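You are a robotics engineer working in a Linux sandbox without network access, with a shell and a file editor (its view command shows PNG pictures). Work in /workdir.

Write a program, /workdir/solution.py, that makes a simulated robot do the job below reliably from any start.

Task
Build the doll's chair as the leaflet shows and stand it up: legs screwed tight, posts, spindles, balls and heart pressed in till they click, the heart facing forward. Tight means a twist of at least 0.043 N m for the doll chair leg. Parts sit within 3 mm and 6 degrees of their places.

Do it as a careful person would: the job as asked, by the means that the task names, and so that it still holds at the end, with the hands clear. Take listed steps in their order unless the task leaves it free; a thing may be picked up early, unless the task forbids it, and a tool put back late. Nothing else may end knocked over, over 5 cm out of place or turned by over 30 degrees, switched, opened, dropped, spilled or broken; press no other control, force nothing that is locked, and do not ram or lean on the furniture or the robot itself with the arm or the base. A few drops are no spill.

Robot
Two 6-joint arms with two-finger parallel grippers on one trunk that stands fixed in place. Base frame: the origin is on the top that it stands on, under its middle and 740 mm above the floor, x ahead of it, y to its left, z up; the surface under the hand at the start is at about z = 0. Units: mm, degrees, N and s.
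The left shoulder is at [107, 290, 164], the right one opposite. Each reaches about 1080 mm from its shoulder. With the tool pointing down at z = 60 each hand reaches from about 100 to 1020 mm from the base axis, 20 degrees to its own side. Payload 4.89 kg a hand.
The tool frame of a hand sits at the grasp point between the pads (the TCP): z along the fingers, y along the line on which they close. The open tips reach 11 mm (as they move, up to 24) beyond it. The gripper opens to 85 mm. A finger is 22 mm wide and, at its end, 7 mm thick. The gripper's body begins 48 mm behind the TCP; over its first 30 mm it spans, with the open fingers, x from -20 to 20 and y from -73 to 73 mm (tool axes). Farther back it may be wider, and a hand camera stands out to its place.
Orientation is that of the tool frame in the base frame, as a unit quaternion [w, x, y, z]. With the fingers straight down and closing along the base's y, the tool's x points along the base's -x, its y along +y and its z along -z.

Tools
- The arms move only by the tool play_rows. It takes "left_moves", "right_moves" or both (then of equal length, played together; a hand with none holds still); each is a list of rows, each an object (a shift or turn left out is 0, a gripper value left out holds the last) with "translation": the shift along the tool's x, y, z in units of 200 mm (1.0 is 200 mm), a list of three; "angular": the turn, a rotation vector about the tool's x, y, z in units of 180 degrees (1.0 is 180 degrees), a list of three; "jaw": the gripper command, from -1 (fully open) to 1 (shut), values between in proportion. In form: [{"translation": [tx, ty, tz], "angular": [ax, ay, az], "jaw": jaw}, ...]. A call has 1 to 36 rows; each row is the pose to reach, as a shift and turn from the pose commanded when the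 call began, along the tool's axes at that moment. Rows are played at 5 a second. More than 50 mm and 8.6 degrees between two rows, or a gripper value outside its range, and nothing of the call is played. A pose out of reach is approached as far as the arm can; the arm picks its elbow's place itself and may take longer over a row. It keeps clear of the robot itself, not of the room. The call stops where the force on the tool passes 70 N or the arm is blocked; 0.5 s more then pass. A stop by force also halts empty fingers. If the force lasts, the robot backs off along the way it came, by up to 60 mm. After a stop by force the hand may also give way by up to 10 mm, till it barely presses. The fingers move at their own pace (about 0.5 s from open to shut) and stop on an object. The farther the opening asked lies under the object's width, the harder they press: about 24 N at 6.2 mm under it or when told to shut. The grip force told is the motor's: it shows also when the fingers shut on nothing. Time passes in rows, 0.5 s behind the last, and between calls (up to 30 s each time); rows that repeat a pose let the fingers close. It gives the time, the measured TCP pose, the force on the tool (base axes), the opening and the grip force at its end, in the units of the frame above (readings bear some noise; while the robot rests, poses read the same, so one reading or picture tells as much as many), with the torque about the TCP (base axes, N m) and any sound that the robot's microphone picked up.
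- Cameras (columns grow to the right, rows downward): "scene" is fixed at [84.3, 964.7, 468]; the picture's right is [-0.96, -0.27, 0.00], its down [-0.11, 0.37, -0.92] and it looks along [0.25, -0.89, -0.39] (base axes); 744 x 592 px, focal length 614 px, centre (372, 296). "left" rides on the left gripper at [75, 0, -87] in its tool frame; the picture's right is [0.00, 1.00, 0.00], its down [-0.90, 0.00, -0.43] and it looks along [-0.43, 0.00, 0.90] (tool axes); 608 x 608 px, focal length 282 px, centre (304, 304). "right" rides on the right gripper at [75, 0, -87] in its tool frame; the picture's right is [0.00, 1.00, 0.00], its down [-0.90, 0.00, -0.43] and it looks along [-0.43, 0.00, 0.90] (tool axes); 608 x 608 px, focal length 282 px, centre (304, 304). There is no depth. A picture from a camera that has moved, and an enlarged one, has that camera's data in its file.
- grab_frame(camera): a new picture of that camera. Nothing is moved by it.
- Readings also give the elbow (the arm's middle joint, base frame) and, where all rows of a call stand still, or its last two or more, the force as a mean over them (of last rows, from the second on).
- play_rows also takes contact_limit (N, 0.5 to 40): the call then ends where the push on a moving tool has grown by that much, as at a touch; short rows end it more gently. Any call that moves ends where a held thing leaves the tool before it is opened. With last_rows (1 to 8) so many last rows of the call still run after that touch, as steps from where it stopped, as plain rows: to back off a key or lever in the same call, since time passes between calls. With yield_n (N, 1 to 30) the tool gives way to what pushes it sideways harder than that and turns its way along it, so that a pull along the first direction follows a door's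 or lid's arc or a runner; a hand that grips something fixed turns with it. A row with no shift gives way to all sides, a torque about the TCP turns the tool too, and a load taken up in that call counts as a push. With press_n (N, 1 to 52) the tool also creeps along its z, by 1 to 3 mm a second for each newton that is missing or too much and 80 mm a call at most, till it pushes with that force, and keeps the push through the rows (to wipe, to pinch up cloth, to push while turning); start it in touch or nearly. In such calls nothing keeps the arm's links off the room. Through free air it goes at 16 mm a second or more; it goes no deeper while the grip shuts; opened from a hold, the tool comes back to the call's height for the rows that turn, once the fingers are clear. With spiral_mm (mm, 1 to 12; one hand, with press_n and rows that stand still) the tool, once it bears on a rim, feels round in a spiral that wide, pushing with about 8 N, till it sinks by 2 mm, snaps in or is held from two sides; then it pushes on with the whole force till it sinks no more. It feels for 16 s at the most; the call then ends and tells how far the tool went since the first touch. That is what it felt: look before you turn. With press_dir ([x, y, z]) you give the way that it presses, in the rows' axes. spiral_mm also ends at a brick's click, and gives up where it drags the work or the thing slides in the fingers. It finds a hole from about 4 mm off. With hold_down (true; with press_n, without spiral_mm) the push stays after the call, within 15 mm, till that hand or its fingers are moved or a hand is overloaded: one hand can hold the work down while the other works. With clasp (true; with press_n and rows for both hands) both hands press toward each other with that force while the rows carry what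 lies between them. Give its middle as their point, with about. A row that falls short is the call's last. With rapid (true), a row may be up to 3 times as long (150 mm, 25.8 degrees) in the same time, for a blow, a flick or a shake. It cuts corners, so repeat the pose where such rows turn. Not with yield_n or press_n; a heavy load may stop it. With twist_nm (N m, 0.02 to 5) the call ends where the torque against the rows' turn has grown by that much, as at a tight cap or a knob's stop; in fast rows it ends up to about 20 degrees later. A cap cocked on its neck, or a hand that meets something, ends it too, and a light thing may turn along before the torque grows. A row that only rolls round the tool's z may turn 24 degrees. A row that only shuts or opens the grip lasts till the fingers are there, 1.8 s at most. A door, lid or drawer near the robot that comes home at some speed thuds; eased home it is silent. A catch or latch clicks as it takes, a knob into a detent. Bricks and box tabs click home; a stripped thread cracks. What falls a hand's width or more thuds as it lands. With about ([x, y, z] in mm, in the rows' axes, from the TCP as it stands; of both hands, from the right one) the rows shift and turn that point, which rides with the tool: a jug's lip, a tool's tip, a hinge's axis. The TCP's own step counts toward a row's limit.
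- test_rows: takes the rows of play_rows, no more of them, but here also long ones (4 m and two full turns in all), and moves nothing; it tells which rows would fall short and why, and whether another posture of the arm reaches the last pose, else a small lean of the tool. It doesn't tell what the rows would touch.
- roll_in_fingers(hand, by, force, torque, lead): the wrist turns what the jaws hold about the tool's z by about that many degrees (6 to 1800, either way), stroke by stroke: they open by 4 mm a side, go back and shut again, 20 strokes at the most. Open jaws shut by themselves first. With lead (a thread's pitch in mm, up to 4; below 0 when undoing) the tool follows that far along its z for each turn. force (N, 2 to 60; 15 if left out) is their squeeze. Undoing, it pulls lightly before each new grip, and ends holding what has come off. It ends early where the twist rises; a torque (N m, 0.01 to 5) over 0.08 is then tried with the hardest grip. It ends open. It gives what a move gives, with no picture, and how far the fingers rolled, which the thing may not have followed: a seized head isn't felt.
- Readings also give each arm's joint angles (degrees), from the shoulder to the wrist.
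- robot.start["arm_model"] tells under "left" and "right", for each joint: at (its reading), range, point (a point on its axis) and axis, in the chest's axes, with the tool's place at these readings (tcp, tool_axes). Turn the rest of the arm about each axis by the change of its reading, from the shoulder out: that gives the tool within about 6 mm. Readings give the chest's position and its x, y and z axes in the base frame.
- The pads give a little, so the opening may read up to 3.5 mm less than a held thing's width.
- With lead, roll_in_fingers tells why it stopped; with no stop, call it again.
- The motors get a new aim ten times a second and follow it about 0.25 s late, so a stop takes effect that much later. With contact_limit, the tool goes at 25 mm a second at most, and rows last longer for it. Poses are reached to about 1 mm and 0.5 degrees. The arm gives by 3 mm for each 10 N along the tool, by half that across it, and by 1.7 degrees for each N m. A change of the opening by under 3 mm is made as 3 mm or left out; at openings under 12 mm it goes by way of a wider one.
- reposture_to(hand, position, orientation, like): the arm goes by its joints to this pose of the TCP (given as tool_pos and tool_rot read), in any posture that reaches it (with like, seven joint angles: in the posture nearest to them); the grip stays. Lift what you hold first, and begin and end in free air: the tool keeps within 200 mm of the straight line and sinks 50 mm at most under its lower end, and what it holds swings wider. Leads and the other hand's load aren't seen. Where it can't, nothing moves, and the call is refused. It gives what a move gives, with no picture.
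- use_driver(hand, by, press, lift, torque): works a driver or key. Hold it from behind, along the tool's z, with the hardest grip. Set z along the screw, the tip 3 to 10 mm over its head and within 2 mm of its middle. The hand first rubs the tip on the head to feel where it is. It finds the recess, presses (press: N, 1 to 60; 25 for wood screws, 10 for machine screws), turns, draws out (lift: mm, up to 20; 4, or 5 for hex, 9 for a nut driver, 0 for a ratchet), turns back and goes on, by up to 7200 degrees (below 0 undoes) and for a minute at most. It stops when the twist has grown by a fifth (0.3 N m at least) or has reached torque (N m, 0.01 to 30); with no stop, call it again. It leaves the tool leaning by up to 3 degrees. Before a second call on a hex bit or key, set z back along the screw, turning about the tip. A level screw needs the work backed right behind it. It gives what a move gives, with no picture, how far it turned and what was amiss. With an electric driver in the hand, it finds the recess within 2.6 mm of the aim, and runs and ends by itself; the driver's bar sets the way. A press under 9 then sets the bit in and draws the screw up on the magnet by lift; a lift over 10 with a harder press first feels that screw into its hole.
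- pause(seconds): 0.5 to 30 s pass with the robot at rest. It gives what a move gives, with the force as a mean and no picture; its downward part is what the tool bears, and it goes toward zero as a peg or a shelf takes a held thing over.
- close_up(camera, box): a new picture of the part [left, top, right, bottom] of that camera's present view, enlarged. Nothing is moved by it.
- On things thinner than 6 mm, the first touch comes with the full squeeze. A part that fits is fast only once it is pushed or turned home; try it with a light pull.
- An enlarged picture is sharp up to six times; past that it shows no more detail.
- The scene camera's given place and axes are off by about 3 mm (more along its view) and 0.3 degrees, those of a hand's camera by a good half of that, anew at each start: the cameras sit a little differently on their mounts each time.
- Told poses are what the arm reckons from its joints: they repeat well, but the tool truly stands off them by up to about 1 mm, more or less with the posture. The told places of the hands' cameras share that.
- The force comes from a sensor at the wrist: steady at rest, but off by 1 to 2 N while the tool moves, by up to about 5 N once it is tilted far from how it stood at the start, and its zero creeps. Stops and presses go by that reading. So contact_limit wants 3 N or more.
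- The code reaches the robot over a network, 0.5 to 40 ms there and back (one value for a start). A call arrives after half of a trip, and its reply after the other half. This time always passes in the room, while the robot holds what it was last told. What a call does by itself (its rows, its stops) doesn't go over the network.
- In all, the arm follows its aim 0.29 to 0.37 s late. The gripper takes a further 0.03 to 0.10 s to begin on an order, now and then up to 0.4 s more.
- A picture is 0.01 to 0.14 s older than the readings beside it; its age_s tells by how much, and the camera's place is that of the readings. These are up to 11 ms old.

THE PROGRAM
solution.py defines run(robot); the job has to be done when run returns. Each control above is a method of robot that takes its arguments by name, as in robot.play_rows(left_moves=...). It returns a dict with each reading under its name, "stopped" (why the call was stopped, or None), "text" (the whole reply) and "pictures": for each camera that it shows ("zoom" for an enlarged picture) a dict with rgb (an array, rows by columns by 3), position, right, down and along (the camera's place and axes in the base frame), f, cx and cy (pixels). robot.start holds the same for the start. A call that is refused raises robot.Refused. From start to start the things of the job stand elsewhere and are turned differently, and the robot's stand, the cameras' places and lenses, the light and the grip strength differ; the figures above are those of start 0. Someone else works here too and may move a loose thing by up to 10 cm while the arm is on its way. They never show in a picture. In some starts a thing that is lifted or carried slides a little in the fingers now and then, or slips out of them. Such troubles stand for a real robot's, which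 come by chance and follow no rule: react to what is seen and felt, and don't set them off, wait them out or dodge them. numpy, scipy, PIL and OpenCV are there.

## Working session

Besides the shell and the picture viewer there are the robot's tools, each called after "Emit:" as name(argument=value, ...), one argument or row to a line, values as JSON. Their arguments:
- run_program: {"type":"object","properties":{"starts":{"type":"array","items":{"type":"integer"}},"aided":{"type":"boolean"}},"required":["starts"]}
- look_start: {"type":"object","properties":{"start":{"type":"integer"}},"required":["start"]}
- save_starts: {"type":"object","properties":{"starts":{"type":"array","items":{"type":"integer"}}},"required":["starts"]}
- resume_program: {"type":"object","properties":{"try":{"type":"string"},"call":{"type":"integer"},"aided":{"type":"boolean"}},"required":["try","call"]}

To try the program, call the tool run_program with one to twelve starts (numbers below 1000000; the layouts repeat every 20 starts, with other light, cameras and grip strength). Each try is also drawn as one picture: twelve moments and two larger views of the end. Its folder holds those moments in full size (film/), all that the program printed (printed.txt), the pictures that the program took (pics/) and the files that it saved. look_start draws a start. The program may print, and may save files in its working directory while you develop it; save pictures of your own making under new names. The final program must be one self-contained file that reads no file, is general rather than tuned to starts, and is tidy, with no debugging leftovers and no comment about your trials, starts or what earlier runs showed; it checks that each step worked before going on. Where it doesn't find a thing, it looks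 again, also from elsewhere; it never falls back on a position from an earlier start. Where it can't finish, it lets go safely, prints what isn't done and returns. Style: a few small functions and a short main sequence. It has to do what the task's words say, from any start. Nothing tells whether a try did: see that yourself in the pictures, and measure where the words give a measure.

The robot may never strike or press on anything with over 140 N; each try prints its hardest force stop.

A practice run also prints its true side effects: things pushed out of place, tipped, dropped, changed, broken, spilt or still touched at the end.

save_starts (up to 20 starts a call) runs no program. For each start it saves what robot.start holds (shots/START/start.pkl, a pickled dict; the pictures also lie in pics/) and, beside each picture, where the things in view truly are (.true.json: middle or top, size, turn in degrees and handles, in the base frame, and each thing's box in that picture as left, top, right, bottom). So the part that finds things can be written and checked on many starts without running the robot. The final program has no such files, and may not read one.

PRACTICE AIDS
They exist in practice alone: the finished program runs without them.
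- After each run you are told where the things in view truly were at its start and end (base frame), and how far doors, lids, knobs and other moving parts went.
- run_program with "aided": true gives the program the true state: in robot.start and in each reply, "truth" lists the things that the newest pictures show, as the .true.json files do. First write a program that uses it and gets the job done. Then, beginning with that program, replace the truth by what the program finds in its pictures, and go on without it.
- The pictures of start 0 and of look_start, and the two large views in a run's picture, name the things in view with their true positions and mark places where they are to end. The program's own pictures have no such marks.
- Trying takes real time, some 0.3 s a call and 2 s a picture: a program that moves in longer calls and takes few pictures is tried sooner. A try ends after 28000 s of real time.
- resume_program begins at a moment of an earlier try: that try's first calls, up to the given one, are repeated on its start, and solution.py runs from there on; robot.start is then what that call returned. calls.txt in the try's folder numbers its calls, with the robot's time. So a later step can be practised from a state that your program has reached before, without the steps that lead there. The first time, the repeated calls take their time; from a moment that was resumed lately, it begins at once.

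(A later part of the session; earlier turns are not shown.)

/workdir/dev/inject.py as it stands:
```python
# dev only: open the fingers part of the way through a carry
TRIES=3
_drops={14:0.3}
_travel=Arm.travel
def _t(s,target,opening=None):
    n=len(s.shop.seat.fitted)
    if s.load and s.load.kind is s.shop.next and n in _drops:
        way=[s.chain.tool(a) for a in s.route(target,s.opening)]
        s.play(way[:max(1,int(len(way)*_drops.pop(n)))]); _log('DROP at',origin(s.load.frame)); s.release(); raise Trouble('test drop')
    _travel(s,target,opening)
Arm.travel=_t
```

```bash
cd /workdir; cat src/d_vision.py src/e_arm.py
```

```text
# ---------------------------------------------------------------- seeing

TABLE = ((60, 660), (-420, 760))  # the x and y within which things are looked for
GROUNDS = (0, 20, 118)  # the tops of the table, the holders and the standing seat


class Picture:
    def __init__(self, shot, correction):
        self.told = pose(shot["position"], np.c_[shot["right"], shot["down"], shot["along"]])
        self.camera = self.told @ correction
        self.focal, self.centre = shot["f"], np.array([shot["cx"], shot["cy"]]) - 0.5
        self.rgb = np.ascontiguousarray(shot["rgb"], np.uint8)
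        self.light = np.log(self.rgb.astype(np.float32) + 8)
        smooth = cv2.GaussianBlur(self.light, (0, 0), 1)
        self.chroma, self.level = smooth[..., [0, 2]] - smooth[..., [1]], smooth.mean(-1)
        unlike = {name: norm(self.chroma - tint[:2], axis=-1) for name, tint in TINTS.items()}
        nearest, lit = np.min(list(unlike.values()), 0), smooth.max(-1) > 3.6
        self.tints = {name: lit & (unlike[name] < nearest + tint[2]) for name, tint in TINTS.items()}
        self.tints["uneven"] = cv2.morphologyEx(self.level, cv2.MORPH_GRADIENT, np.ones((17, 17))) > 0.1
        self.edge_maps = {}

    def project(self, points):
        local = apply(inv(self.camera), points)
        return self.centre + self.focal * local[..., :2] / np.maximum(local[..., 2:], 1)

    def rays(self, pixels):
        return np.c_[(pixels - self.centre) / self.focal, np.ones(len(pixels))] @ self.camera[:3, :3].T

    def on_level(self, pixels, height):
        rays, eye = self.rays(pixels), origin(self.camera)
        return eye + rays * (height - eye[2]) / rays[:, 2:]

    def shows(self, points):
        pixels = self.project(points)
        return np.all((pixels > 3) & (pixels < np.array(self.rgb.shape[1::-1]) - 4), axis=-1)

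    def sample(self, image, points):
        pixels = np.rint(self.project(points)).clip(0, np.array(image.shape[1::-1]) - 1).astype(int)
        return image[pixels[..., 1], pixels[..., 0]]

    def tinted(self, tint, points):
        return self.sample(self.tints[tint], points)

    def stands_out(self, points, radius):
        """The share of a ring round each point that differs from it in colour."""
        ring = self.sample(self.chroma, points + lathe((0, radius))[::4, None])
        return self.shows(points) * (norm(ring - self.sample(self.chroma, points), axis=-1) > 0.17).mean(0)

    def ridge(self, kind, points, along):
        """Whether points seem to lie on a rod that runs some way: in its tint, and lighter than or unlike the ground."""
        side = unit(np.cross(along, points - origin(self.camera))) * kind.girth[0] / 2
        flanks = points + np.multiply.outer([[1.1, 1.6], [-1.1, -1.6]], side)
        ground = self.sample(self.chroma, flanks[:, 1])
        unlike = norm(self.sample(self.chroma, points) - ground, axis=-1) > 0.17
        lighter = self.sample(self.level, points) - self.sample(self.level, flanks).min(1) > 0.17
        apart = lighter.all(0) | (unlike.all(0) & (norm(ground[0] - ground[1], axis=-1) < 0.17))
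        return self.shows(points) & self.tinted(kind.tint, points) & apart

    def without(self, bulk):
        """This picture with no tints where some spheres are."""
        result, free = copy(self), np.ones(self.level.shape, np.uint8)
        for sphere in bulk[self.shows(bulk[:, :3])]:
            radius = (sphere[3] + 4) * self.focal / apply(inv(self.camera), sphere[:3])[2]
            cv2.circle(free, self.project(sphere[:3]).astype(int).tolist(), int(radius), 0, -1)
        result.tints = {name: mask & (free > 0) for name, mask in self.tints.items()}
        return result

    def edges(self, blur):
        """Edges as complex numbers of twice their angle, near 1 in size whatever their contrast."""
        level = round(np.log2(np.clip(blur, 1, 16)))
        if level not in self.edge_maps:
            smooth = cv2.GaussianBlur(self.light, (0, 0), 2**level)
            down, right = np.gradient(smooth * 2**level, axis=(0, 1))
            power = cv2.dilate((right**2 + down**2).sum(-1), np.ones((2 * 2**level + 1,) * 2))
            self.edge_maps[level] = np.pad((((right + 1j * down) ** 2).sum(-1) / (power + 0.02**2))[1:-1, 1:-1], 1)
        return self.edge_maps[level]

    def rim(self, cloud, count):
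        """Points spread along a shape's outline, and the edges to expect at them."""
        pixels = self.project(cloud)
        loop = cv2.convexHull(pixels.astype(np.float32), returnPoints=False).ravel()
        loop = np.r_[loop, loop[0]]
        sides = np.diff(pixels[loop], axis=0) @ [1, 1j]
        run = np.r_[0, np.cumsum(abs(sides))]
        side, share = np.divmod(np.interp((np.arange(count) + 0.5) * run[-1] / count, run, range(len(run))), 1)
        side = side.astype(int)
        points = cloud[loop[side]] + (cloud[loop[side + 1]] - cloud[loop[side]]) * share[:, None]
        return points, -np.exp(2j * np.angle(sides[side]))

    def match(self, outline, frames, slack, count=48):
        """How well the outline shows, up to 1, at each of some neighbouring frames."""
        middle = frames[len(frames) // 2]
        points, expected = self.rim(apply(middle, outline), count)
        edges = self.edges(slack * self.focal / norm(points.mean(0) - origin(self.camera)))
        return (self.sample(edges, spread(frames, apply(inv(middle), points))) / expected).real.mean(-1)


def spread(frames, points):
    return points @ frames[:, :3, :3].transpose(0, 2, 1) + origin(frames)[:, None]


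def slides(frame, steps, pivot):
    """A frame slid over the table, by rows of two shifts and a turn about one of its points."""
    level = flat(apply(frame, pivot), heading(frame[:, 1]) - 90)
    motions = np.tile(np.eye(4), (len(steps), 1, 1))
    motions[:, :2, 3] = steps[:, :2]
    motions[:, :3, :3] = Rotation.from_rotvec(steps * Z, degrees=True).as_matrix()
    return level @ motions @ inv(level) @ frame


def refine(picture, outlines, frame, reach):
    """The frame at which the outlines show best, and how well. reach: two shifts and a turn."""
    ranges = [np.linspace(-r, r, 13) if r else [0] for r in reach]
    pivot, fits = np.mean([shape.mean(0) for shape in outlines], 0), []

    def trial(middle, scale):
        frames, slack = slides(middle, scale * lattice(*ranges), pivot), scale * max(reach[:2]) / 10
        return frames, np.mean([picture.match(shape, frames, slack, 72) for shape in outlines], 0)

    starts, rough = trial(frame, 1)
    peaks = np.flatnonzero(rough == maximum_filter(rough.reshape(list(map(len, ranges))), 3).ravel())
    for peak in {len(starts) // 2, *peaks[np.argsort(-rough[peaks])[:4]]}:
        best = starts[peak]
        for scale in (1 / 4, 1 / 16, 1 / 48)[:2 + (max(reach[:2]) > 9)]:
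            frames, scores = trial(best, scale)
            best = frames[scores.argmax()]
        fits.append((rough[peak] / 2 + scores.max(), best, scores.max()))
    return max(fits, key=lambda fit: fit[0])[1:]


def rate(pictures, kind, frames, slack):
    """How well several pictures agree that a thing is at each of some neighbouring frames."""
    probes = spread(frames, kind.probes)
    shown = np.array([picture.shows(probes).all(-1) for picture in pictures])
    weights = shown * np.array([picture.tinted(kind.tint, probes).mean(-1) for picture in pictures])
    likely = weights.sum(0) > 0.55 * shown.sum(0)
    total = np.zeros(len(frames))
    for picture, weight in zip(pictures, weights[:, likely]):
        if weight.any():
            total[likely] += weight * picture.match(kind.outline, frames[likely], slack)
    return total / (shown.sum(0) + 0.5)


def credit(pictures, kind, frame):
    """How well a thing shows near a frame, where each picture may place it a little differently."""
    near = slides(frame, lattice(span(5, 0.7), span(5, 0.7)), 0 * Z)
    seeing = [picture for picture in pictures if picture.shows(apply(frame, kind.probes)).all()]
    slack = np.ptp(kind.outline, axis=0).max() / 80
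    return sum(rate([picture], kind, near, slack).max() for picture in seeing) / (len(seeing) + 0.5)


def agreement(pictures, tint, points):
    """The share of the pictures of some points that show them in a tint."""
    shown = np.array([picture.shows(points) for picture in pictures])
    return (shown & [picture.tinted(tint, points) for picture in pictures]).sum(0) / np.maximum(shown.sum(0), 1)


def scan(pictures, kind, attitude, count, area=TABLE):
    """The likeliest frames for a thing that lies in the given attitude, best first."""
    size = np.ptp(apply(attitude, kind.outline)[:, :2], axis=0).max()
    step, tile = (4, 120) if np.ptp(kind.outline[:, 1]) > 40 else (2, 60)
    middle, tint = kind.probes.mean(0), "white" if attitude is STANDING else kind.tint  # the painted heart
    cells = lattice(*(np.arange(*limits, step) for limits in area), [apply(attitude, middle)[2]])
    cells = cells[agreement(pictures, tint, cells) > 0.3]
    if kind.tint == "white":
        cells = cells[agreement(pictures, "uneven", cells) > 0.6]
    tiles = (cells[:, :2] // tile) @ [1000, 1]
    yaws = [0] if kind.round and attitude[2, 2] > 0.9 else np.arange(0, 180, 150 * step / size)
    found = []
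    for number in np.unique(tiles):
        here = cells[tiles == number]
        seeing = [picture for picture in pictures if picture.shows(here).any()]
        alone = np.max([picture.stands_out(here, 0.7 * size + 10) for picture in seeing], 0).clip(tint == "white")
        for yaw in yaws:
            frames = np.tile(turn(Z, yaw) @ attitude, (len(here), 1, 1))
            frames[:, :3, 3] += here - apply(frames[0], middle)
            ratings = alone * rate(seeing, kind, frames, 0.75 * step)
            found += [(ratings[i], alone[i], frames[i]) for i in np.argsort(-ratings)[:20] if ratings[i] > 0.1]
    best = []
    for _, alone, frame in sorted(found, key=lambda item: -item[0]):
        if len(best) < 7 * count and all(norm(apply(frame - other, middle)) > max(size / 3, 18) for _, other in best):
            best.append((alone * credit(pictures, kind, frame), frame))
    return [frame for _, frame in sorted(best, key=lambda item: -item[0])[:count]]


def strokes(picture, kind):
    """The pixels at both ends of whatever looks like a rod of some kind."""
    size = picture.rgb.shape[0] // 2
    points = picture.on_level(2 * lattice(range(size), range(size))[:, 1::-1], 30)
    mask = np.any([picture.ridge(kind, points, apply(turn(Z, way), X)) for way in range(0, 180, 45)], 0)
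    lines = cv2.HoughLinesP(np.uint8(mask.reshape(size, size)), 1, 0.01, 22, minLineLength=25, maxLineGap=10)
    return [] if lines is None else 2 * lines.reshape(-1, 2, 2)


def stray_rods(pictures, earlier, kind, least):
    """Frames for rods that lie or lean anyhow, if so many pictures show them and no earlier one does; best first."""
    def votes(views, ends):
        return sum(view.ridge(kind, np.linspace(*ends, 20), ends[1] - ends[0]).mean(0) ** 2 for view in views)

    grounds, rises, _ = lattice(GROUNDS, span(kind.length, 2)).T
    heights = np.c_[grounds + rises.clip(0), grounds - rises.clip(None, 0)] + kind.fallen[2, 3]
    found, frames = [], []
    for picture in pictures:
        for pixels in strokes(picture, kind):
            ends = picture.on_level(pixels, heights[..., None]).swapaxes(0, 1)
            share = norm(ends[1] - ends[0], axis=1) / kind.length
            merits = (votes(pictures, ends) + 0.3 * (rises == 0)) * np.sqrt(share) * (share < 1.06)
            found.append((merits.max(), ends[:, merits.argmax()]))
    for merit, ends in sorted(found, key=lambda item: -item[0]):
        middle, along = ends.mean(0), unit(ends[1] - ends[0]) * (1 if ends[1, 2] > ends[0, 2] else -1)
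        if merit > least and votes(earlier, ends) < 0.5 and all(norm(origin(old) - middle) > 60 for old in frames):
            frames.append(flat(middle, heading(along)) @ turn(Y, np.degrees(np.arccos(along[2]))))
    return [frame @ pose(-kind.length / 2 * Z) for frame in frames]


def triangulate(first, second, corners):
    """Where some corners of a picture are in space, by a neighbouring picture; NaN where that is unsure."""
    greys = [cv2.cvtColor(picture.rgb, cv2.COLOR_RGB2GRAY) for picture in (first, second)]
    guess = second.project(first.on_level(corners, 60)).astype(np.float32)
    options = dict(winSize=(13, 13), maxLevel=3, flags=cv2.OPTFLOW_USE_INITIAL_FLOW)
    there = cv2.calcOpticalFlowPyrLK(*greys, corners, guess, **options)[0]
    eye, rays, others = origin(first.camera), first.rays(corners), second.rays(there)
    normals = np.cross(others, np.cross(rays, others))
    points = eye + rays * (normals @ (origin(second.camera) - eye) / (np.sum(normals * rays, 1) + 1e-12))[:, None]
    sound = second.shows(points) & (norm(second.project(points) - there, axis=1) < 2)
    return np.where(sound[:, None], points, np.nan)


def raised_points(first, second, third):
    """Points above the table on which three neighbouring pictures agree."""
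    corners = cv2.goodFeaturesToTrack(cv2.cvtColor(first.rgb, cv2.COLOR_RGB2GRAY), 1000, 0.003, 6)[:, 0]
    points, again = triangulate(first, second, corners), triangulate(first, third, corners)
    points = points[(norm(points - again, axis=1) < 8) & (points[:, 2] > 12) & (points[:, 2] < 300)]
    return points[(cdist(points, points) < 30).sum(1) > 1]


# ---------------------------------------------------------------- moving

PARKED = np.array([65, -42, 92, 50, 90, 0.0])
ELBOW_ROOM = 28  # what the robot keeps between its own parts
MAST = np.vstack([capsule((0, 0, 30), (0, 0, 70), 55), capsule((-8, 0, 105), (-160, 0, 830), 24)])
UNSEEN = np.vstack([capsule((x, -900, z), (x, 900, z), radius)  # the space ahead into which the hands do not look
                    for x, z, radius in ((700, 180, 110), (865, 300, 200), (865, 450, 200), (865, 600, 200))])
NOTHING = np.empty((0, 4))


def glide(start, end, step=45, swing=8):
    """Poses along a straight way."""
    twist, shift = rotvec(inv(start) @ end), origin(end) - origin(start)
    count = int(np.ceil(max(1, norm(shift) / step, norm(twist) / swing)))
    return [pose(shift * share) @ start @ turn(twist, share) for share in np.arange(1, count + 1) / count]


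class Arm:
    def __init__(self, shop, name):
        self.shop, self.name = shop, name
        self.chain = Chain(shop.state["arm_model"][name], shop.state["chest position"])
        self.aim = self.tool
        self.correction = np.eye(4)  # of the camera's told place
        self.lens = Picture(shop.robot.grab_frame(camera=name)["pictures"][name], self.correction)
        self.lens.camera = inv(self.tool) @ self.lens.camera
        self.load = self.hold = self.source = None  # the part in hand, its frame in the tool's, where it was taken
        self.tried = []  # poses at which it has reached for parts

    def read(self, key):
        return np.array(self.shop.state[f"{self.name}_{key}"], float)

    @property
    def tool(self):
        return pose(self.read("tool_pos"), Rotation.from_quat(np.roll(self.read("tool_rot"), -1)).as_matrix())

    @property
    def here(self):
        return pose(origin(self.tool), self.aim[:3, :3])

    @property
    def angles(self):
        return self.read("joint angles")[Chain.TURNING]

    @property
    def opening(self):
        return float(self.read("grip_width"))

    # -- pictures

    def zoom(self, box):
        return Picture(self.shop.robot.close_up(camera=self.name, box=box)["pictures"]["zoom"], self.correction)

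    def sees(self, frame, points):
        return self.lens.shows(apply(inv(self.tool) @ frame, points)).all()

    def look(self, points, margin):
        """An enlarged picture of some points and so many mm round them."""
        local, size = apply(inv(self.tool), points), self.lens.rgb.shape[0]
        pixels = self.lens.project(local[:, None] + lattice((-margin, margin), (-margin, margin))).reshape(-1, 2)
        half = int(np.clip(np.ptp(pixels, axis=0).max() / 2 + 4, 50, size // 2))
        column, row = ((pixels.min(0) + pixels.max(0)) / 2).clip(half, size - half).astype(int).tolist()
        return self.zoom([column - half, row - half, column + half, row + half])

    # -- plain moves

    def rows(self, poses, start):
        steps = [inv(start) @ target for target in poses]
        return [{"translation": (origin(s) / 200).tolist(), "angular": (rotvec(s) / 180).tolist()} for s in steps]

    def play(self, poses, opening=None, **options):
        """Go through the poses; true if a limit among the options ended that early."""
        start = self.here
        for first in range(0, len(poses), 36):
            rows = self.rows(poses[first:first + 36], start)
            if opening is not None:
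                rows[0]["jaw"] = 1 - 2 * opening / 85
            reply = self.shop.call("play_rows", **{f"{self.name}_moves": rows}, **options)
            start = self.aim = poses[first:first + 36][-1]
            stopped = reply["stopped"] or ("out of reach" in reply["text"] and "out of reach")
            if stopped:
                rolled = self.aim @ turn(Z, heading((inv(self.aim) @ self.tool)[:, 0]))
                if norm(rotvec(inv(self.aim) @ self.tool)) > 1:
                    self.aim = rolled if norm(rotvec(inv(rolled) @ self.tool)) < 1.5 else self.tool
                break
        self.check_load()
        if stopped and not {"contact_limit", "twist_nm"} & set(options):
            raise Trouble(f"the {self.name} arm was stopped: {stopped}")
        return bool(stopped)

    def move(self, target, step=45, rest=1, **options):
        return self.play(glide(self.here, target, step) + [target] * rest, **options)

    def shift(self, by, **options):
        return self.move(pose(by) @ self.here, **options)

    def ease(self, target, step=5, rest=2):
        """Go slowly through what should be free air."""
        if self.move(target, step, rest, contact_limit=6):
            raise Trouble(f"the {self.name} hand met something on its way")

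    def settle(self, target):
        """Go to a pose as exactly as the arm can."""
        for _ in range(3):
            self.move(target, rest=2)
            if np.abs(origin(target - self.tool)).max() < 0.7:
                break

    def touch(self, depth):
        """Go down gently; true if something was met."""
        return self.shift(-depth * Z, step=2, rest=0, contact_limit=3)

    def press(self, force):
        self.play([self.here] * 4, press_n=force, press_dir=(-self.aim[2, :3]).tolist())

    def roll(self, degrees, step=22, **options):
        shares = np.linspace(0, 1, int(abs(degrees) / step) + 2)[1:]
        return self.play([self.here @ turn(Z, degrees * share) for share in [*shares, 1]], **options)

    # -- holding

    def grasp(self, part, width):
        self.play([self.here], opening=0)
        if abs(self.opening - width) > 4.5:
            self.play([self.here], opening=width + 16)
            raise Trouble(f"the fingers missed the {part.kind.name}")
        self.load, self.hold, self.source = part, inv(self.tool) @ part.frame, part.frame

    def check_load(self):
        if self.load:
            part, self.load.frame = self.load, self.tool @ self.hold
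            if self.opening < min(part.kind.girth) / 2:
                self.load = None
                raise Trouble(f"the {part.kind.name} slipped out of the fingers")

    def release(self, by=10):
        self.load = None
        self.play([self.here], opening=min(self.opening + by, 85))

    def let_go(self, by=10):
        if self.load:
            self.release(by)
        self.move(self.here @ pose(-55 * Z), step=20, rest=0)

    # -- moves that keep clear of things

    @property
    def burden(self):
        return carried(self.hold, self.load.bulk) if self.load else NOTHING

    def links(self, angles, opening, load=NOTHING):
        shapes = LINKS + [np.vstack([hand_spheres(round(opening)), load])]
        return [carried(frame, shape) for frame, shape in zip(self.chain.frames(angles), shapes)]

    def bulk(self, angles):
        """The space that the other arm must leave to this one."""
        return np.vstack(self.links(angles, 50)) + [0, 0, 0, ELBOW_ROOM]

    def room(self, angles, obstacles, opening, load=NOTHING, margin=0):
        """The least clearance of the arm in a posture."""
        if angles is None:
            return -np.inf
        links = self.links(angles, opening, load)
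        outer = np.vstack(links[2:])
        own = min(gap(np.vstack(links[3:]), np.vstack(links[:2])), gap(links[6], links[2])) - ELBOW_ROOM
        return min(own, gap(links[1], obstacles), min(gap(outer, obstacles), lowest(outer)) - margin)

    def sweep(self, start, end):
        """Postures between two others, a row apart."""
        tools = [self.chain.tool(angles) for angles in np.linspace(start, end, 9)]
        pace = max(max(norm(origin(b - a)) / 44, norm(rotvec(inv(a) @ b)) / 7.7) for a, b in zip(tools, tools[1:]))
        return list(np.linspace(start, end, int(8 * pace) + 2))

    def route(self, target, opening):
        """Postures that lead to a pose: straight up as far as needed, across, and straight down; or none."""
        goal, obstacles, load = self.chain.solve(target), self.shop.obstacles(self), self.burden
        if goal is None:
            return []

        def room(angles, margin=0):
            return self.room(angles, obstacles, opening, load, margin)

        def ladder(angles, give):
            least, tool, rungs = min(room(angles) - give, 0), self.chain.tool(angles), [angles]
            while len(rungs) < 10 and room(above := self.chain.solve(pose(40 * len(rungs) * Z) @ tool)) > least:
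                rungs.append(above)
            return [rungs[:count] for count in range(1, len(rungs) + 1) if room(rungs[count - 1], 18) > 0]

        ends = sorted(product(ladder(self.angles, 15), ladder(goal, 3)), key=lambda pair: sum(map(len, pair)))
        detours = [[]] + [[np.r_[pan, -25, 85, 60, 90, goal[5]]] for pan in (goal[0], self.angles[0], 20)]
        detours.append([np.r_[pan, PARKED[1:5], goal[5]] for pan in (self.angles[0], goal[0])])
        for detour, (up, down) in product(detours, ends):
            corners = [up[-1], *detour, down[-1]]
            across = [angles for pair in zip(corners, corners[1:]) for angles in self.sweep(*pair)]
            if all(room(angles, 18) > 0 for angles in across):
                return (up + across + down[::-1])[1:]
        return []

    def travel(self, target, opening=None):
        postures = self.route(target, opening or self.opening)
        if not postures:
            raise Trouble(f"the {self.name} arm has no free way to {origin(target).round()}")
        self.play([self.chain.tool(angles) for angles in postures] + [target] * 4, opening)

    @property
    def parked(self):
        return np.abs(self.angles - PARKED)[:5].max() < 3

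    def fold(self, pan):
        self.travel(self.chain.tool(np.r_[pan, PARKED[1:5], np.clip(self.angles[5] + 40, -150, 150)]))

    def park(self):
        if not self.parked:
            self.fold(PARKED[0])

    def unfold(self):
        """Bring an arm that reaches backward over its shoulder into the forward posture."""
        frames = self.chain.frames(self.angles)
        if apply(inv(frames[0]), origin(frames[5]))[0] < 70:
            for angles in np.linspace(self.angles, np.r_[self.angles[0], PARKED[1:5], self.angles[5]], 4)[1:]:
                tool = self.chain.tool(angles)
                turned = np.roll(Rotation.from_matrix(tool[:3, :3]).as_quat(), 1)
                self.shop.call("reposture_to", hand=self.name, position=origin(tool).tolist(),
                               orientation=turned.tolist(), like=np.insert(angles, 2, 0).tolist())
            self.aim = tool


class Shop:
    """The robot and what it knows of the table."""

    def __init__(self, robot):
        self.robot, self.state = robot, robot.start
        self.arms = self.left, self.right = Arm(self, "left"), Arm(self, "right")
        self.seat = Part(SEAT, UPTURNED)
        self.parts = []
        self.begun = None  # a part that is in its hole but not yet home
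        self.holders = {}  # where each holder was last seen clearly
        self.clutter = NOTHING
        self.earlier = []  # pictures of the table from before any trouble
        self.clicks = 0

    def call(self, control, **arguments):
        self.state = getattr(self.robot, control)(**arguments)
        self.clicks += any(sound in self.state["text"].partition("heard")[2] for sound in ("snap", "click"))
        return self.state

    @property
    def to_do(self):
        return PLAN[len(self.seat.fitted):]

    @property
    def next(self):
        return self.to_do[0][0] if self.to_do else None

    def lacks(self, kind):
        needed = [SEAT] + [item[0] for item in self.to_do]
        return needed.count(kind) > sum(part.kind is kind for part in self.parts)

    def other(self, arm):
        return self.right if arm is self.left else self.left

    def use(self, arm):
        """Get the other arm out of this one's way."""
        self.other(arm).park()
        return arm

    @property
    def known(self):
        return np.vstack([MAST] + [carried(part.frame, part.bulk) for part in self.parts])

    def things(self, *but):
        return np.vstack([MAST, self.clutter] + [carried(p.frame, p.bulk) for p in self.parts if p not in but])

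    def obstacles(self, arm, *but, planned=False):
        """What an arm must keep clear of; when planning ahead, the other one counts as parked."""
        other = self.other(arm)
        return np.vstack([self.things(arm.load, *but), other.bulk(PARKED if planned else other.angles)])
```

```bash
cd /workdir; cat src/f_find.py; cat dev/footer.py; cat dev/sh
```

```text
# ---------------------------------------------------------------- finding the parts

LOOKOUTS = (  # rounds of places for the hands to look from
    {"right": [(280, -160), (430, -40)], "left": [(280, 190), (440, 205)]},
    {"right": [(240, -210), (330, 160)], "left": [(240, 220), (340, -100)]},
    {"right": [(400, -330), (560, -200)], "left": [(300, 620), (520, 450)]},
)
HALVES = ([0, 0, 338, 338], [270, 0, 608, 338])  # the parts of a hand's picture that the fingers leave free
TILTS = np.array([pose()] + [turn(apply(turn(Z, way), X), tilt) for way in range(0, 360, 15) for tilt in (9, 15)])


def view_from_above(shop, point, distance):
    """Bring a hand's camera over a point, with the least turning."""
    views = []
    for arm in shop.arms:
        obstacles = shop.obstacles(arm, planned=True)
        for offset, yaw in product((50, 75 + distance / 3), range(0, 360, 30)):
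            tool = flat(point, yaw) @ DOWN @ pose((-offset, 0, -distance))
            angles = arm.chain.solve(tool)
            if arm.room(angles, obstacles, arm.opening, arm.burden, margin=20) > 0:
                views.append((offset + np.abs(angles - arm.angles).sum() + 500 * bool(arm.load), arm, tool))
    if not views:
        raise Trouble(f"no hand can look at {point.round()}")
    _, arm, tool = min(views, key=lambda view: view[0])
    shop.use(arm).travel(tool)
    return arm


def sight(arm, part, outlines, reach, least=0.18):
    """Set a part's exact frame, from an enlarged picture in which it shows at least so well."""
    picture = arm.look(apply(part.frame, np.vstack(outlines)), max(reach[:2]))
    frame, score = refine(picture, outlines, part.frame, reach)
    probes = apply(frame, part.kind.probes)
    plausible = np.any(picture.tinted(part.kind.tint, probes) | ~picture.shows(probes))
    if score < least * (1 if plausible else 2):
        raise Trouble(f"the {part.kind.name} is not where it was")
    part.frame = frame
    return picture


def sight_waiting(arm, part, least=0.18):
    """Sight a part that is to be taken; the edges of a lying rod are too much like those of its shadow."""
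    kind = part.kind
    if part.upright or not kind.long:
        return sight(arm, part, kind.head, (10, 10, 0 if kind.round else 10), least)
    picture = arm.look(apply(part.frame, kind.outline), 45)
    steps, axis = lattice([0], span(16, 0.5), span(8, 0.5)), kind.bulk[:, :3]
    shares = picture.ridge(kind, spread(slides(part.frame, steps, kind.middle), axis), part.frame[:3, 2]).mean(1)
    if shares.max() < least:
        raise Trouble(f"the {kind.name} is not where it was")
    part.frame = slides(part.frame, steps[shares > 0.9 * shares.max()].mean(0, keepdims=True), kind.middle)[0]
    return picture


def tell_ends(picture, part):
    """Tell which way a fallen part's stud points; a ball that shows none stands on it."""
    kind, fits = part.kind, []
    place = at(apply(part.frame, kind.middle), 0)
    if kind.long:
        starts = part.frame, part.frame @ pose(kind.middle) @ OVER @ pose(-kind.middle)
        steps = lattice(span(40, 0.25), span(2, 0.25))
    else:
        lying = pose(place - at(apply(kind.fallen, kind.middle), 0)) @ kind.fallen if part.upright else part.frame
        starts = slides(lying, lattice([0], [0], range(0, 360, 4)), kind.middle)
        steps = lattice(*[span(2.5 if kind is BALL else 10, 0.5)] * 2)
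    for start in starts:
        frames = slides(start, steps, kind.middle)
        scores = np.mean([picture.match(side, frames, 0.5, 12) for side in kind.sides], 0)
        scores += picture.match(BEAD, frames, 0.5) if kind is BALL else 0
        fits.append((scores.max(), frames[scores.argmax()]))
    if kind is BALL:
        standing, score = refine(picture, kind.head, pose(place), (2, 2, 0))
        fits.append((score + 0.12, standing))
    part.frame = max(fits, key=lambda fit: fit[0])[1]


def confirm(shop, part):
    """Take a closer look at a loose part."""
    arm = view_from_above(shop, at(apply(part.frame, part.kind.middle), 0), 330)
    if part.kind is BALL or not part.upright:
        tell_ends(sight_waiting(arm, part, 0.1), part)
    sight_waiting(arm, part, 0.42 if part.kind is BALL else 0.33)


def find_holder(shop, pictures, kind):
    """A holder and the parts that stand or lean in it."""
    fits = []
    for frame, yaw in product(scan(pictures, kind, pose(), 6), (0, 180)):
        near = slides(frame @ turn(Z, yaw), lattice(span(16, 2), span(16, 2), span(4, 2)), 0 * Z)
        parts = sum(rate(pictures, inside, near @ pose(place), 3) for inside, place in kind.slots)
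        merits = (parts + 1) * rate(pictures, kind, near, 3)
        moved = norm(origin(frame) - shop.holders.get(kind, np.inf))
        fits.append((merits.max() * (1 + 0.6 * np.exp(-moved / 100)), near[merits.argmax()]))
    for merit, frame in sorted(fits, key=lambda fit: fit[0])[-1:]:
        shop.parts.append(Part(kind, frame))
        if merit > 0.7:
            shop.holders[kind] = origin(frame)
        found = []
        for inside, place in kind.slots:
            stances = frame @ pose(place + inside.peg * Z) @ TILTS @ pose(-inside.peg * Z)
            credits = [credit(pictures, inside, stance) - 0.1 * (stance[2, 2] < 0.999) for stance in stances]
            found.append((max(credits), Part(inside, stances[np.argmax(credits)])))
        for earned, part in sorted(found, key=lambda item: -item[0]):
            if earned > 0.14 and shop.lacks(part.kind):
                shop.parts.append(part)


def find_seat(shop, pictures):
    """The seat; its outline is much the same every way round, its holes and parts are not."""
    fitted, fits = len(shop.seat.fitted), []
    for attitude in [UPTURNED] * (fitted <= 4) + [STANDING] * (fitted >= 4):
        for frame, yaw in product(scan(pictures, SEAT, attitude, 1), (0, 90, 180, 270)):
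            picture = min(pictures, key=lambda p: norm(p.project(origin(frame)) - p.rgb.shape[0] / 2))
            fits.append(refine(picture, landmarks(shop, attitude is STANDING), frame @ turn(Z, yaw), (15, 15, 6)))
    frame, score = max(fits, key=lambda fit: fit[1], default=(None, 0))
    if score > 0.18:
        shop.seat.frame = frame
        shop.parts.append(shop.seat)


def fallen_rods(shop, pictures, kind):
    """Frames for rods outside their holes, each worked out from three closer looks."""
    known = np.vstack([MAST] + [carried(part.frame, part.bulk) for part in shop.parts if part.kind.grip]
                      + [carried(shop.seat.frame @ socket, kind.bulk) for its, socket in shop.seat.fitted if its is kind])
    for frame in stray_rods([picture.without(known) for picture in pictures], shop.earlier, kind, 0.6)[:4]:
        middle, views = apply(frame, kind.middle), []
        for offset in lathe((0, 80))[::12]:
            with suppress(Trouble):
                views.append(view_from_above(shop, at(middle, 0) + offset, 330).look([middle], 130).without(known))
        yield from stray_rods(views, shop.earlier, kind, 1.4)[:1]


def likely_places(shop, pictures, kind, anywhere):
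    """Frames at which a part may stand on the table, and then those where it may have fallen."""
    if not kind.long:
        yield from scan(pictures, kind, pose(), 7)
    if anywhere and kind.long:
        yield from fallen_rods(shop, pictures, kind)
    elif anywhere:
        for ground in [part for part in shop.parts if not part.kind.grip]:
            corners = apply(ground.frame, ground.kind.outline)
            area = np.c_[corners.min(0), corners.max(0)]
            yield from scan(pictures, kind, pose(area[2, 1] * Z) @ kind.fallen, 2, area[:2])
        yield from scan(pictures, kind, kind.fallen, 5)


def find_loose(shop, pictures, kind, anywhere):
    """The parts of a kind that stand or lie about."""
    parts = (Part(kind, frame) for frame in likely_places(shop, pictures, kind, anywhere))
    while shop.lacks(kind) and (part := next(parts, None)):
        with suppress(Trouble):
            if gap(spheres(apply(part.frame, [kind.middle]), 1), shop.known) > 0:
                confirm(shop, part)
                shop.parts.append(part)


def apart(some, others):
    """Those spheres that are well away from the others."""
    return some[(cdist(some[:, :3], others[:, :3]) - others[:, 3]).min(1) > 25]


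def sound_out(shop, arm, pictures):
    """Spheres on whatever stands up from the table in a hand's latest pictures, by two more from close by."""
    start = arm.here
    for x in (-28, 28):
        arm.move(pose((x, -np.sign(origin(arm.chain.base)[1]) * 35, 0)) @ start, rest=2)
        pictures = pictures + [arm.zoom(box) for box in HALVES]
    robot = [np.vstack([each.bulk(each.angles), [*origin(each.chain.base), 220]]) for each in shop.arms]
    return apart(spheres(np.vstack([raised_points(*pictures[half::2]) for half in (0, 1)]), 5), np.vstack(robot))


def look_round(shop, lookouts, pictures, clutter):
    """Add to the pictures of the table and to the clutter seen on it."""
    for arm in (shop.right, shop.left):
        for place in lookouts[arm.name]:
            with suppress(Trouble):
                shop.use(arm).travel(pose(at(place, 430)) @ DOWN)
                pictures += [arm.zoom(box) for box in HALVES]
                if place == lookouts[arm.name][-1]:
                    clutter.append(sound_out(shop, arm, pictures[-2:]))
    if not pictures:
        raise Trouble("no hand can look at the table")


def take_stock(shop, pictures, kinds, anywhere):
    """Find the seat, the holders and some kinds of parts: where they stand, or anywhere they may have fallen."""
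    shop.parts = [part for part in (shop.left.load, shop.right.load, shop.begun) if part]
    find_seat(shop, pictures)
    for kind in HOLDERS:
        find_holder(shop, pictures, kind)
    for kind in kinds if shop.seat in shop.parts else []:
        find_loose(shop, pictures, kind, anywhere)


def survey(shop, anywhere=False):
    """Find afresh what is needed for the legs, or else for the back, looking from more and more places."""
    kinds = [LEG] if shop.next is LEG else list(dict.fromkeys(kind for kind, _ in shop.to_do))
    pictures, clutter = [], [UNSEEN]
    if not anywhere:
        shop.earlier = pictures
    for lookouts in LOOKOUTS:
        look_round(shop, lookouts, pictures, clutter)
        shop.clutter = np.vstack(clutter)
        take_stock(shop, pictures, kinds, anywhere)
        shop.clutter = apart(shop.clutter, shop.known)
        if not any(map(shop.lacks, [SEAT, *kinds])):
            return
    for kind in (SEAT, *kinds[:1]):
        if all(part.kind is not kind for part in shop.parts):
            raise Trouble(f"no {kind.name} is to be seen")


def hole(kind, socket):
    return apply(socket, lathe((kind.peg, kind.bore)))


def landmarks(shop, standing):
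    """Outlines that show from above on the chair as far as it is built, in the seat's frame."""
    kinds = (LEG,) if not standing else (RAIL, BALL, HEART) if len(shop.to_do) < 4 else (POST, SPINDLE)
    return ([SEAT.outline] * 2 + [hole(kind, socket) for kind, socket in shop.to_do if kind in kinds]
            + [apply(socket, shape) for kind, socket in shop.seat.fitted if kind in kinds for shape in kind.head[-2:]])


def sight_chair(shop, arm):
    return sight(arm, shop.seat, landmarks(shop, shop.seat.upright), (15, 15, 8))


def view_sockets(shop, arm, roll, height):
    """A picture of the upturned seat, and the pixels of its four sockets in it."""
    angles = arm.chain.solve(pose(origin(shop.seat.frame) + height * Z) @ DOWN)
    if angles is None:
        raise Trouble(f"the {arm.name} hand does not reach the seat")
    shop.use(arm).travel(arm.chain.tool(np.r_[angles[:5], roll]) @ pose(-50 * X), opening=30)
    picture = sight_chair(shop, arm)
    rings = [hole(*item) for item in PLAN[:4]]
    fits = [refine(picture, [ring], shop.seat.frame, (4, 4, 0)) for ring in rings]
    if min(score for _, score in fits) < 0.4:
        raise Trouble("the seat is not where it was")
    return picture, picture.project([apply(fit[0], ring.mean(0)) for fit, ring in zip(fits, rings)])


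def calibrate(shop, arm):
    """Find how a hand's camera sits on its mount: the sockets must come out at the same places from all sides."""
    stations = sorted(zip((-135, -45, 45, 135), (260, 130, 260, 130)), reverse=bool(arm.angles[5] > 0))
    views = [view_sockets(shop, arm, *station) for station in stations]

    def misfit(step):
        for picture, _ in views:
            picture.camera = picture.told @ pose(step[:3]) @ turn(step[3:])
        places = np.array([picture.on_level(pixels, SEAT.girth[0]) for picture, pixels in views])
        return np.r_[(places - places.mean(0)).ravel(), 0.15 * step / (2, 2, 4, 0.2, 0.2, 0.2)]

    best = least_squares(misfit, np.zeros(6))
    if np.abs(best.fun).max() > 1:
        raise Trouble("the seat moved while it was looked at")
    arm.correction = pose(best.x[:3]) @ turn(best.x[3:])



# ======== dev logging
np.set_printoptions(precision=1,suppress=True,linewidth=200)
import time,pickle,sys,os
_D={'n':0,'truth':None,'shop':None,'t0':time.time(),'pic':0}
def _log(*a): print(f"[{_D['n']}|{_D['shop'].state['clock'] if _D['shop'] else 0:.0f}]",*a,file=open("log.txt","a"))
class _Robot:
    def __init__(s,r): s.r=r; s.start=r.start; s.Refused=r.Refused
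    def __getattr__(s,name):
        def f(**k):
            r=getattr(s.r,name)(**k); _D['n']+=1
            if r.get('truth') is not None: _D['truth']=r['truth']
            if name=='close_up':
                z=r['pictures']['zoom']; pickle.dump({**{a:b for a,b in z.items() if a!='rgb'},'truth':r.get('truth'),'hand':k['camera']},open(f"z{_D['n']:04d}.pkl",'wb'))
                cv2.imwrite(f"z{_D['n']:04d}.png",z['rgb'][:,:,::-1])
            if name in('play_rows','reposture_to'):
                h='left' if 'left_moves' in k or k.get('hand')=='left' else 'right'
                extra=[l for l in r['text'].split('\n') if l and not l.startswith(('left_','right_','chest','clock','left joints','right joints'))]
                fr=sys._getframe(1); names=[]
                while fr and len(names)<6: names.append(fr.f_code.co_name); fr=fr.f_back
                names=[n for n in names if n not in('call','play','g','move','shift')][:2]
                _D['f'].write(f"[{_D['n']}|{r['clock']}] {h[0]} {'<'.join(names)} { {a:b for a,b in k.items() if 'moves' not in a and a!='press_dir'} or ''} p={r[h+'_tool_pos']} q6={r[h+'_joint angles'][6]} F={r[h+'_ft_force']} T={r[h+'_torque']} w={r[h+'_grip_width']} g={r[h+'_grasp_force']} {' | '.join(extra)} {_inhand(r,h)}\n"); _D['f'].flush()
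                if 'heard' in r['text'] or 'left the' in r['text']: _log('   ',names,[e for e in extra if 'heard' in e or 'left the' in e])
            return r
        return f
def _near(kind,frame):
    T=[t for t in _D['truth'] or [] if kind.name.split()[-1] in t['name'] and ('holder' in t['name'])==('holder' in kind.name)]
    if not T: return ''
    top={'leg':110,'post':142,'spindle':138,'top rail':28,'ball':26,'heart':38,'seat':0}.get(kind.name,20)
    c=apply(frame,top/2*Z); t=min(T,key=lambda t:norm(t['centre']-c))
    return f"err={c-t['centre']} dyaw={0 if kind.round else wrap(heading(frame[:,0])-t['yaw'],180):.1f} tilt={t['tilt']}"
def _wrap(name,after):
    f=globals()[name]
    def g(*a,**k):
        t=time.time(); r=f(*a,**k); after(r,time.time()-t,*a,**k); return r
    globals()[name]=g
def _refined(r,dt,picture,outlines,frame,reach,*a,**k):
    _D['fit']=(r[1],origin(inv(frame)@r[0]),rotvec(inv(frame)@r[0]),r[0])
    if sys._getframe(2).f_code.co_name not in('sight','find_seat'): return
    im=picture.rgb[:,:,::-1].copy()
    for o in outlines:
        for p in picture.project(picture.rim(apply(r[0],o),60)[0]): cv2.circle(im,tuple(np.rint(p).clip(-999,2000).astype(int).tolist()),1,(0,255,0),-1)
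    cv2.imwrite(f"o{_D['n']:04d}.jpg",im); pickle.dump((picture.camera,outlines,frame,reach,r),open(f"o{_D['n']:04d}.pkl",'wb'))
_wrap('refine',_refined)
_sight=sight
def sight(arm,part,outlines,*a,**k):
    r=None; kind=part.kind
    try: r=_sight(arm,part,outlines,*a,**k); return r
    finally: _log(' sight',sys._getframe(1).f_code.co_name.replace('sight_waiting',sys._getframe(2).f_code.co_name).replace('sight_',''),arm.name[0],kind.name,'NONE' if r is None else '',f"s={_D['fit'][0]:.2f} d={_D['fit'][1]} r={_D['fit'][2]} at {origin(_D['fit'][3])}",_near(kind,_D['fit'][3]))
def _inhand(r,h):
    a=getattr(_D['shop'],h)
    if not a.load or not r.get('truth'): return ''
    tool=pose(r[h+'_tool_pos'],Rotation.from_quat(np.roll(r[h+'_tool_rot'],-1)).as_matrix())
    return 'held '+_near(a.load.kind,tool@a.hold)
def _surveyed(r,dt,shop,*a,**k):
    _log(f'survey {dt:.0f}s',len(shop.clutter),'; '.join(f"{p.kind.name[:4]} {origin(p.frame)[:2].round().astype(int)}" for p in shop.parts))
    pickle.dump((shop.clutter,[(p.kind.name,p.frame) for p in shop.parts]),open(f"survey{_D['n']}.pkl",'wb'))
_wrap('survey',_surveyed)
_wrap('calibrate',lambda r,dt,shop,arm:_log('calibrated',arm.name,np.round(origin(arm.correction),2).tolist(),np.round(rotvec(arm.correction),2).tolist()))
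_wrap('least_squares',lambda r,dt,*a:_log('misfit',round(np.abs(r.fun[:-6]).max(),2),round(r.fun[:-6].std(),2)))
_wrap('choose_grip',lambda r,dt,*a,**k:_log(f'grip {dt:.0f}s',r[0].name,r[1].kind.name,origin(r[1].frame),f'lean {np.degrees(np.arccos(-r[3][2,2])):.0f}'))
_wrap('choose_stand',lambda r,dt,*a:_log(f'stand {dt:.0f}s',origin(r[0]),round(heading(r[0][:,0])),r[1][1,0]))
_wrap('choose_drag',lambda r,dt,*a:_log(f'drag {dt:.0f}s',r[0][0].name,origin(r[0][2]),r[0][2][:3,2],'grip',origin(r[0][3]),r[0][3][:3,2],'to',origin(r[1][-1]@inv(r[0][3])),'then',origin(r[2]),r[2][:3,2]))
_wrap('confirm',lambda r,dt,shop,p:p.frame[2,2]<.99 and _log(' lying',p.kind.name,origin(p.frame),np.round(p.frame[:3,2],2).tolist(),_near(p.kind,p.frame)))
_feel=feel_in
def feel_in(arm,home,*a,**k):
    n=_D['n']; r=_feel(arm,home,*a,**k); _log(f" in after {(_D['n']-n)} calls, off",origin(inv(home)@arm.load.frame)); return r
def _save(r,dt,shop,*a,**k):
    _log('DONE',len(shop.seat.fitted),f"real {time.time()-_D['t0']:.0f}s")
    pickle.dump(dict(parts=[(p.kind.name,p.frame) for p in shop.parts],n=len(shop.seat.fitted),clutter=shop.clutter,earlier=[(p.n,p.camera) for p in shop.earlier],arms=[(a.aim,a.correction) for a in shop.arms]),open(f"state{_D['n']:04d}.pkl",'wb'))
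_wrap('fit',_save); _wrap('stand_up',_save)
_zoom=Arm.zoom
def _z(s,box):
    p=_zoom(s,box); p.n=f"z{_D['n']:04d}"; return p
Arm.zoom=_z
def _pic(n,cam):
    n=os.path.join(os.path.dirname(RESUME),n); d=pickle.load(open(n+'.pkl','rb')); d['rgb']=cv2.imread(n+'.png')[:,:,::-1]
    p=Picture(d,np.eye(4)); p.camera=cam; p.n=n; return p
_Shop=Shop
def Shop(robot):
    s=_D['shop']=_Shop(robot); return s
_print=print
def print(*a,**k):
    _print(*a,**k)
    if not k: _log('!!',*a)
_run=run
RESUME=None
def run(robot):
    _D['f']=open('moves.txt','w')
    if RESUME:
        d=pickle.load(open(RESUME,'rb')); K={k.name:k for k in [*globals().values(),*HOLDERS] if isinstance(k,Kind)}
        def prepare(shop):
            for n,f in d['parts']:
                if n=='seat': shop.seat.frame=f; shop.parts.append(shop.seat)
                else: shop.parts.append(Part(K[n],f))
            shop.holders={p.kind:origin(p.frame) for p in shop.parts if p.kind.slots}; shop.seat.fitted=PLAN[:d['n']]; shop.clutter=np.vstack([UNSEEN,d['clutter']]); shop.earlier=[_pic(*e) for e in d.get('earlier',[])]
            for a,(aim,c) in zip(shop.arms,d['arms']): a.aim,a.correction=aim if norm(rotvec(inv(aim)@a.tool))<1.5 else a.tool,c
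        globals()['prepare']=prepare
        if d['n']>4 or dict(d['parts'])['seat'][2,2]>0:
            sv=survey; globals()['survey']=lambda shop,anywhere=False: anywhere and sv(shop,True)
    if os.path.exists('/workdir/dev/inject.py'): exec(open('/workdir/dev/inject.py').read(),globals())
    _run(_Robot(robot))
#!/bin/bash
# short log
grep -v 'confirm . [a-z]* \(NONE\| s=0.[0-3]\)\|sight chair\|heard: snap\|sight \(take\|load\|line_up\|confirm\) . [a-z ]*  s=0.[3-9].*err=\[ *-\?[01]\.[0-9]* *-\?[01]\.[0-9]* *-\?[01]\.[0-9 ]*\] dyaw=-\?[01]\.[0-9] tilt=[01]$' /workdir/runs/$1/log.txt | sed -E 's/ r=\[[^]]*\]//; s/ +/ /g; s/dyaw=0.0 //' | cut -c1-${2:-170} | awk '/ grip .*lean 0$| in after [0-9] calls|DONE/{ if(/DONE/) printf "%s D%s ", $1,$3; next} {print}'; echo
```

```bash
cd /workdir; mv dev/inject.py dev/inject_off.py; dev/mk final; awk 'length>120{print FILENAME": "FNR": "length}' src/*.py; python3 -m pyflakes solution.py 2>&1 | head
```

```text
1587 solution.py
src/d_vision.py: 50: 121
src/f_find.py: 124: 122
python3.13: No module named pyflakes
```

Emit:
run_program(
  starts=[108,110],
)

```text
start 108: the program ran to its end; ended at 1144 s after 623 calls; force stops 0; side effects: none; picture: runs/041_start108/film.png
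truly, at the start (base frame, mm): doll chair seat middle [340.0, 67.0, 9.0], turned 78.0 degrees; chair top rail middle [472.0, -6.0, 14.0], turned -88.0 degrees; doll chair leg middle [315.0, 356.0, 65.0], turned -78.0 degrees; doll chair leg middle [327.0, 298.0, 65.0], turned -78.0 degrees; doll chair leg middle [374.0, 369.0, 65.0], turned -78.0 degrees; doll chair leg middle [386.0, 310.0, 65.0], turned -78.0 degrees; chair back post middle [310.0, -90.0, 81.0], turned 102.0 degrees; chair back post middle [329.0, -178.0, 81.0], turned 102.0 degrees; chair spindle middle [319.0, -134.0, 79.0], turned 102.0 degrees; chair spindle middle [257.0, -78.0, 79.0], turned 102.0 degrees; chair spindle middle [266.0, -122.0, 79.0], turned 102.0 degrees; chair spindle middle [275.0, -166.0, 79.0], turned 102.0 degrees; chair spindle middle [284.0, -210.0, 79.0], turned 102.0 degrees; chair ball finial middle [447.0, 417.0, 13.0], turned -45.0 degrees; chair ball finial middle [528.0, 335.0, 13.0], turned -140.0 degrees; wooden heart middle [506.0, 268.0, 19.0], turned 28.0 degrees
truly, at the end (base frame, mm): doll chair seat middle [343.0, 66.0, 109.0], turned 83.0 degrees; chair top rail middle [288.0, 71.0, 252.0], turned -97.0 degrees; doll chair leg middle [320.0, 124.0, 55.0], turned -82.0 degrees; doll chair leg middle [384.0, 5.0, 55.0], turned -52.0 degrees; doll chair leg middle [397.0, 115.0, 55.0], turned -97.0 degrees; chair back post middle [281.0, 9.0, 179.0], turned 82.0 degrees; chair back post middle [296.0, 134.0, 179.0], turned 82.0 degrees; chair spindle middle [293.0, 114.0, 177.0], turned 127.0 degrees; chair spindle middle [288.0, 72.0, 177.0], turned 88.0 degrees; chair spindle middle [291.0, 93.0, 177.0], turned 157.0 degrees; chair spindle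 middle [286.0, 51.0, 177.0], turned 112.0 degrees; chair spindle middle [283.0, 30.0, 177.0], turned 112.0 degrees; chair ball finial middle [281.0, 9.0, 271.0], turned -113.0 degrees; chair ball finial middle [296.0, 134.0, 271.0], turned 172.0 degrees; wooden heart middle [288.0, 71.0, 278.0], turned -97.0 degrees
The chair is built.

start 110: the program ran to its end; ended at 1216 s after 649 calls; force stops 0; side effects: none; picture: runs/041_start110/film.png
truly, at the start (base frame, mm): doll chair seat middle [274.0, -35.0, 9.0], turned 109.0 degrees; chair top rail middle [439.0, -67.0, 14.0], turned 108.0 degrees; doll chair leg middle [169.0, 237.0, 65.0], turned -96.0 degrees; doll chair leg middle [163.0, 177.0, 65.0], turned -96.0 degrees; doll chair leg middle [229.0, 231.0, 65.0], turned -96.0 degrees; doll chair leg middle [223.0, 171.0, 65.0], turned -96.0 degrees; chair back post middle [242.0, -203.0, 81.0], turned 78.0 degrees; chair back post middle [224.0, -291.0, 81.0], turned 78.0 degrees; chair spindle middle [233.0, -247.0, 79.0], turned 78.0 degrees; chair spindle middle [198.0, -170.0, 79.0], turned 78.0 degrees; chair spindle middle [189.0, -214.0, 79.0], turned 78.0 degrees; chair spindle middle [179.0, -258.0, 79.0], turned 78.0 degrees; chair spindle middle [170.0, -302.0, 79.0], turned 78.0 degrees; chair ball finial middle [445.0, 192.0, 13.0], turned 64.0 degrees; chair ball finial middle [154.0, -37.0, 13.0], turned -110.0 degrees; wooden heart middle [425.0, 59.0, 19.0], turned 55.0 degrees
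truly, at the end (base frame, mm): doll chair seat middle [298.0, -36.0, 109.0], turned 70.0 degrees; chair top rail middle [246.0, -17.0, 252.0], turned 70.0 degrees; doll chair leg middle [324.0, -104.0, 55.0], turned -66.0 degrees; doll chair leg middle [251.0, -77.0, 55.0], turned -65.0 degrees; doll chair leg middle [289.0, 26.0, 55.0], turned -65.0 degrees; chair back post middle [268.0, 42.0, 179.0], turned 71.0 degrees; chair back post middle [224.0, -76.0, 179.0], turned 115.0 degrees; chair spindle middle [239.0, -36.0, 177.0], turned 115.0 degrees; chair spindle middle [246.0, -17.0, 177.0], turned 25.0 degrees; chair spindle middle [232.0, -56.0, 177.0], turned 55.0 degrees; chair spindle middle [253.0, 3.0, 177.0], turned 86.0 degrees; chair spindle middle [261.0, 23.0, 177.0], turned 101.0 degrees; chair ball finial middle [267.0, 43.0, 271.0], turned -45.0 degrees; chair ball finial middle [225.0, -76.0, 271.0], turned -68.0 degrees; wooden heart middle [246.0, -17.0, 277.0], turned 71.0 degrees
Trouble: the seat is not where it was.
The chair is built.
```

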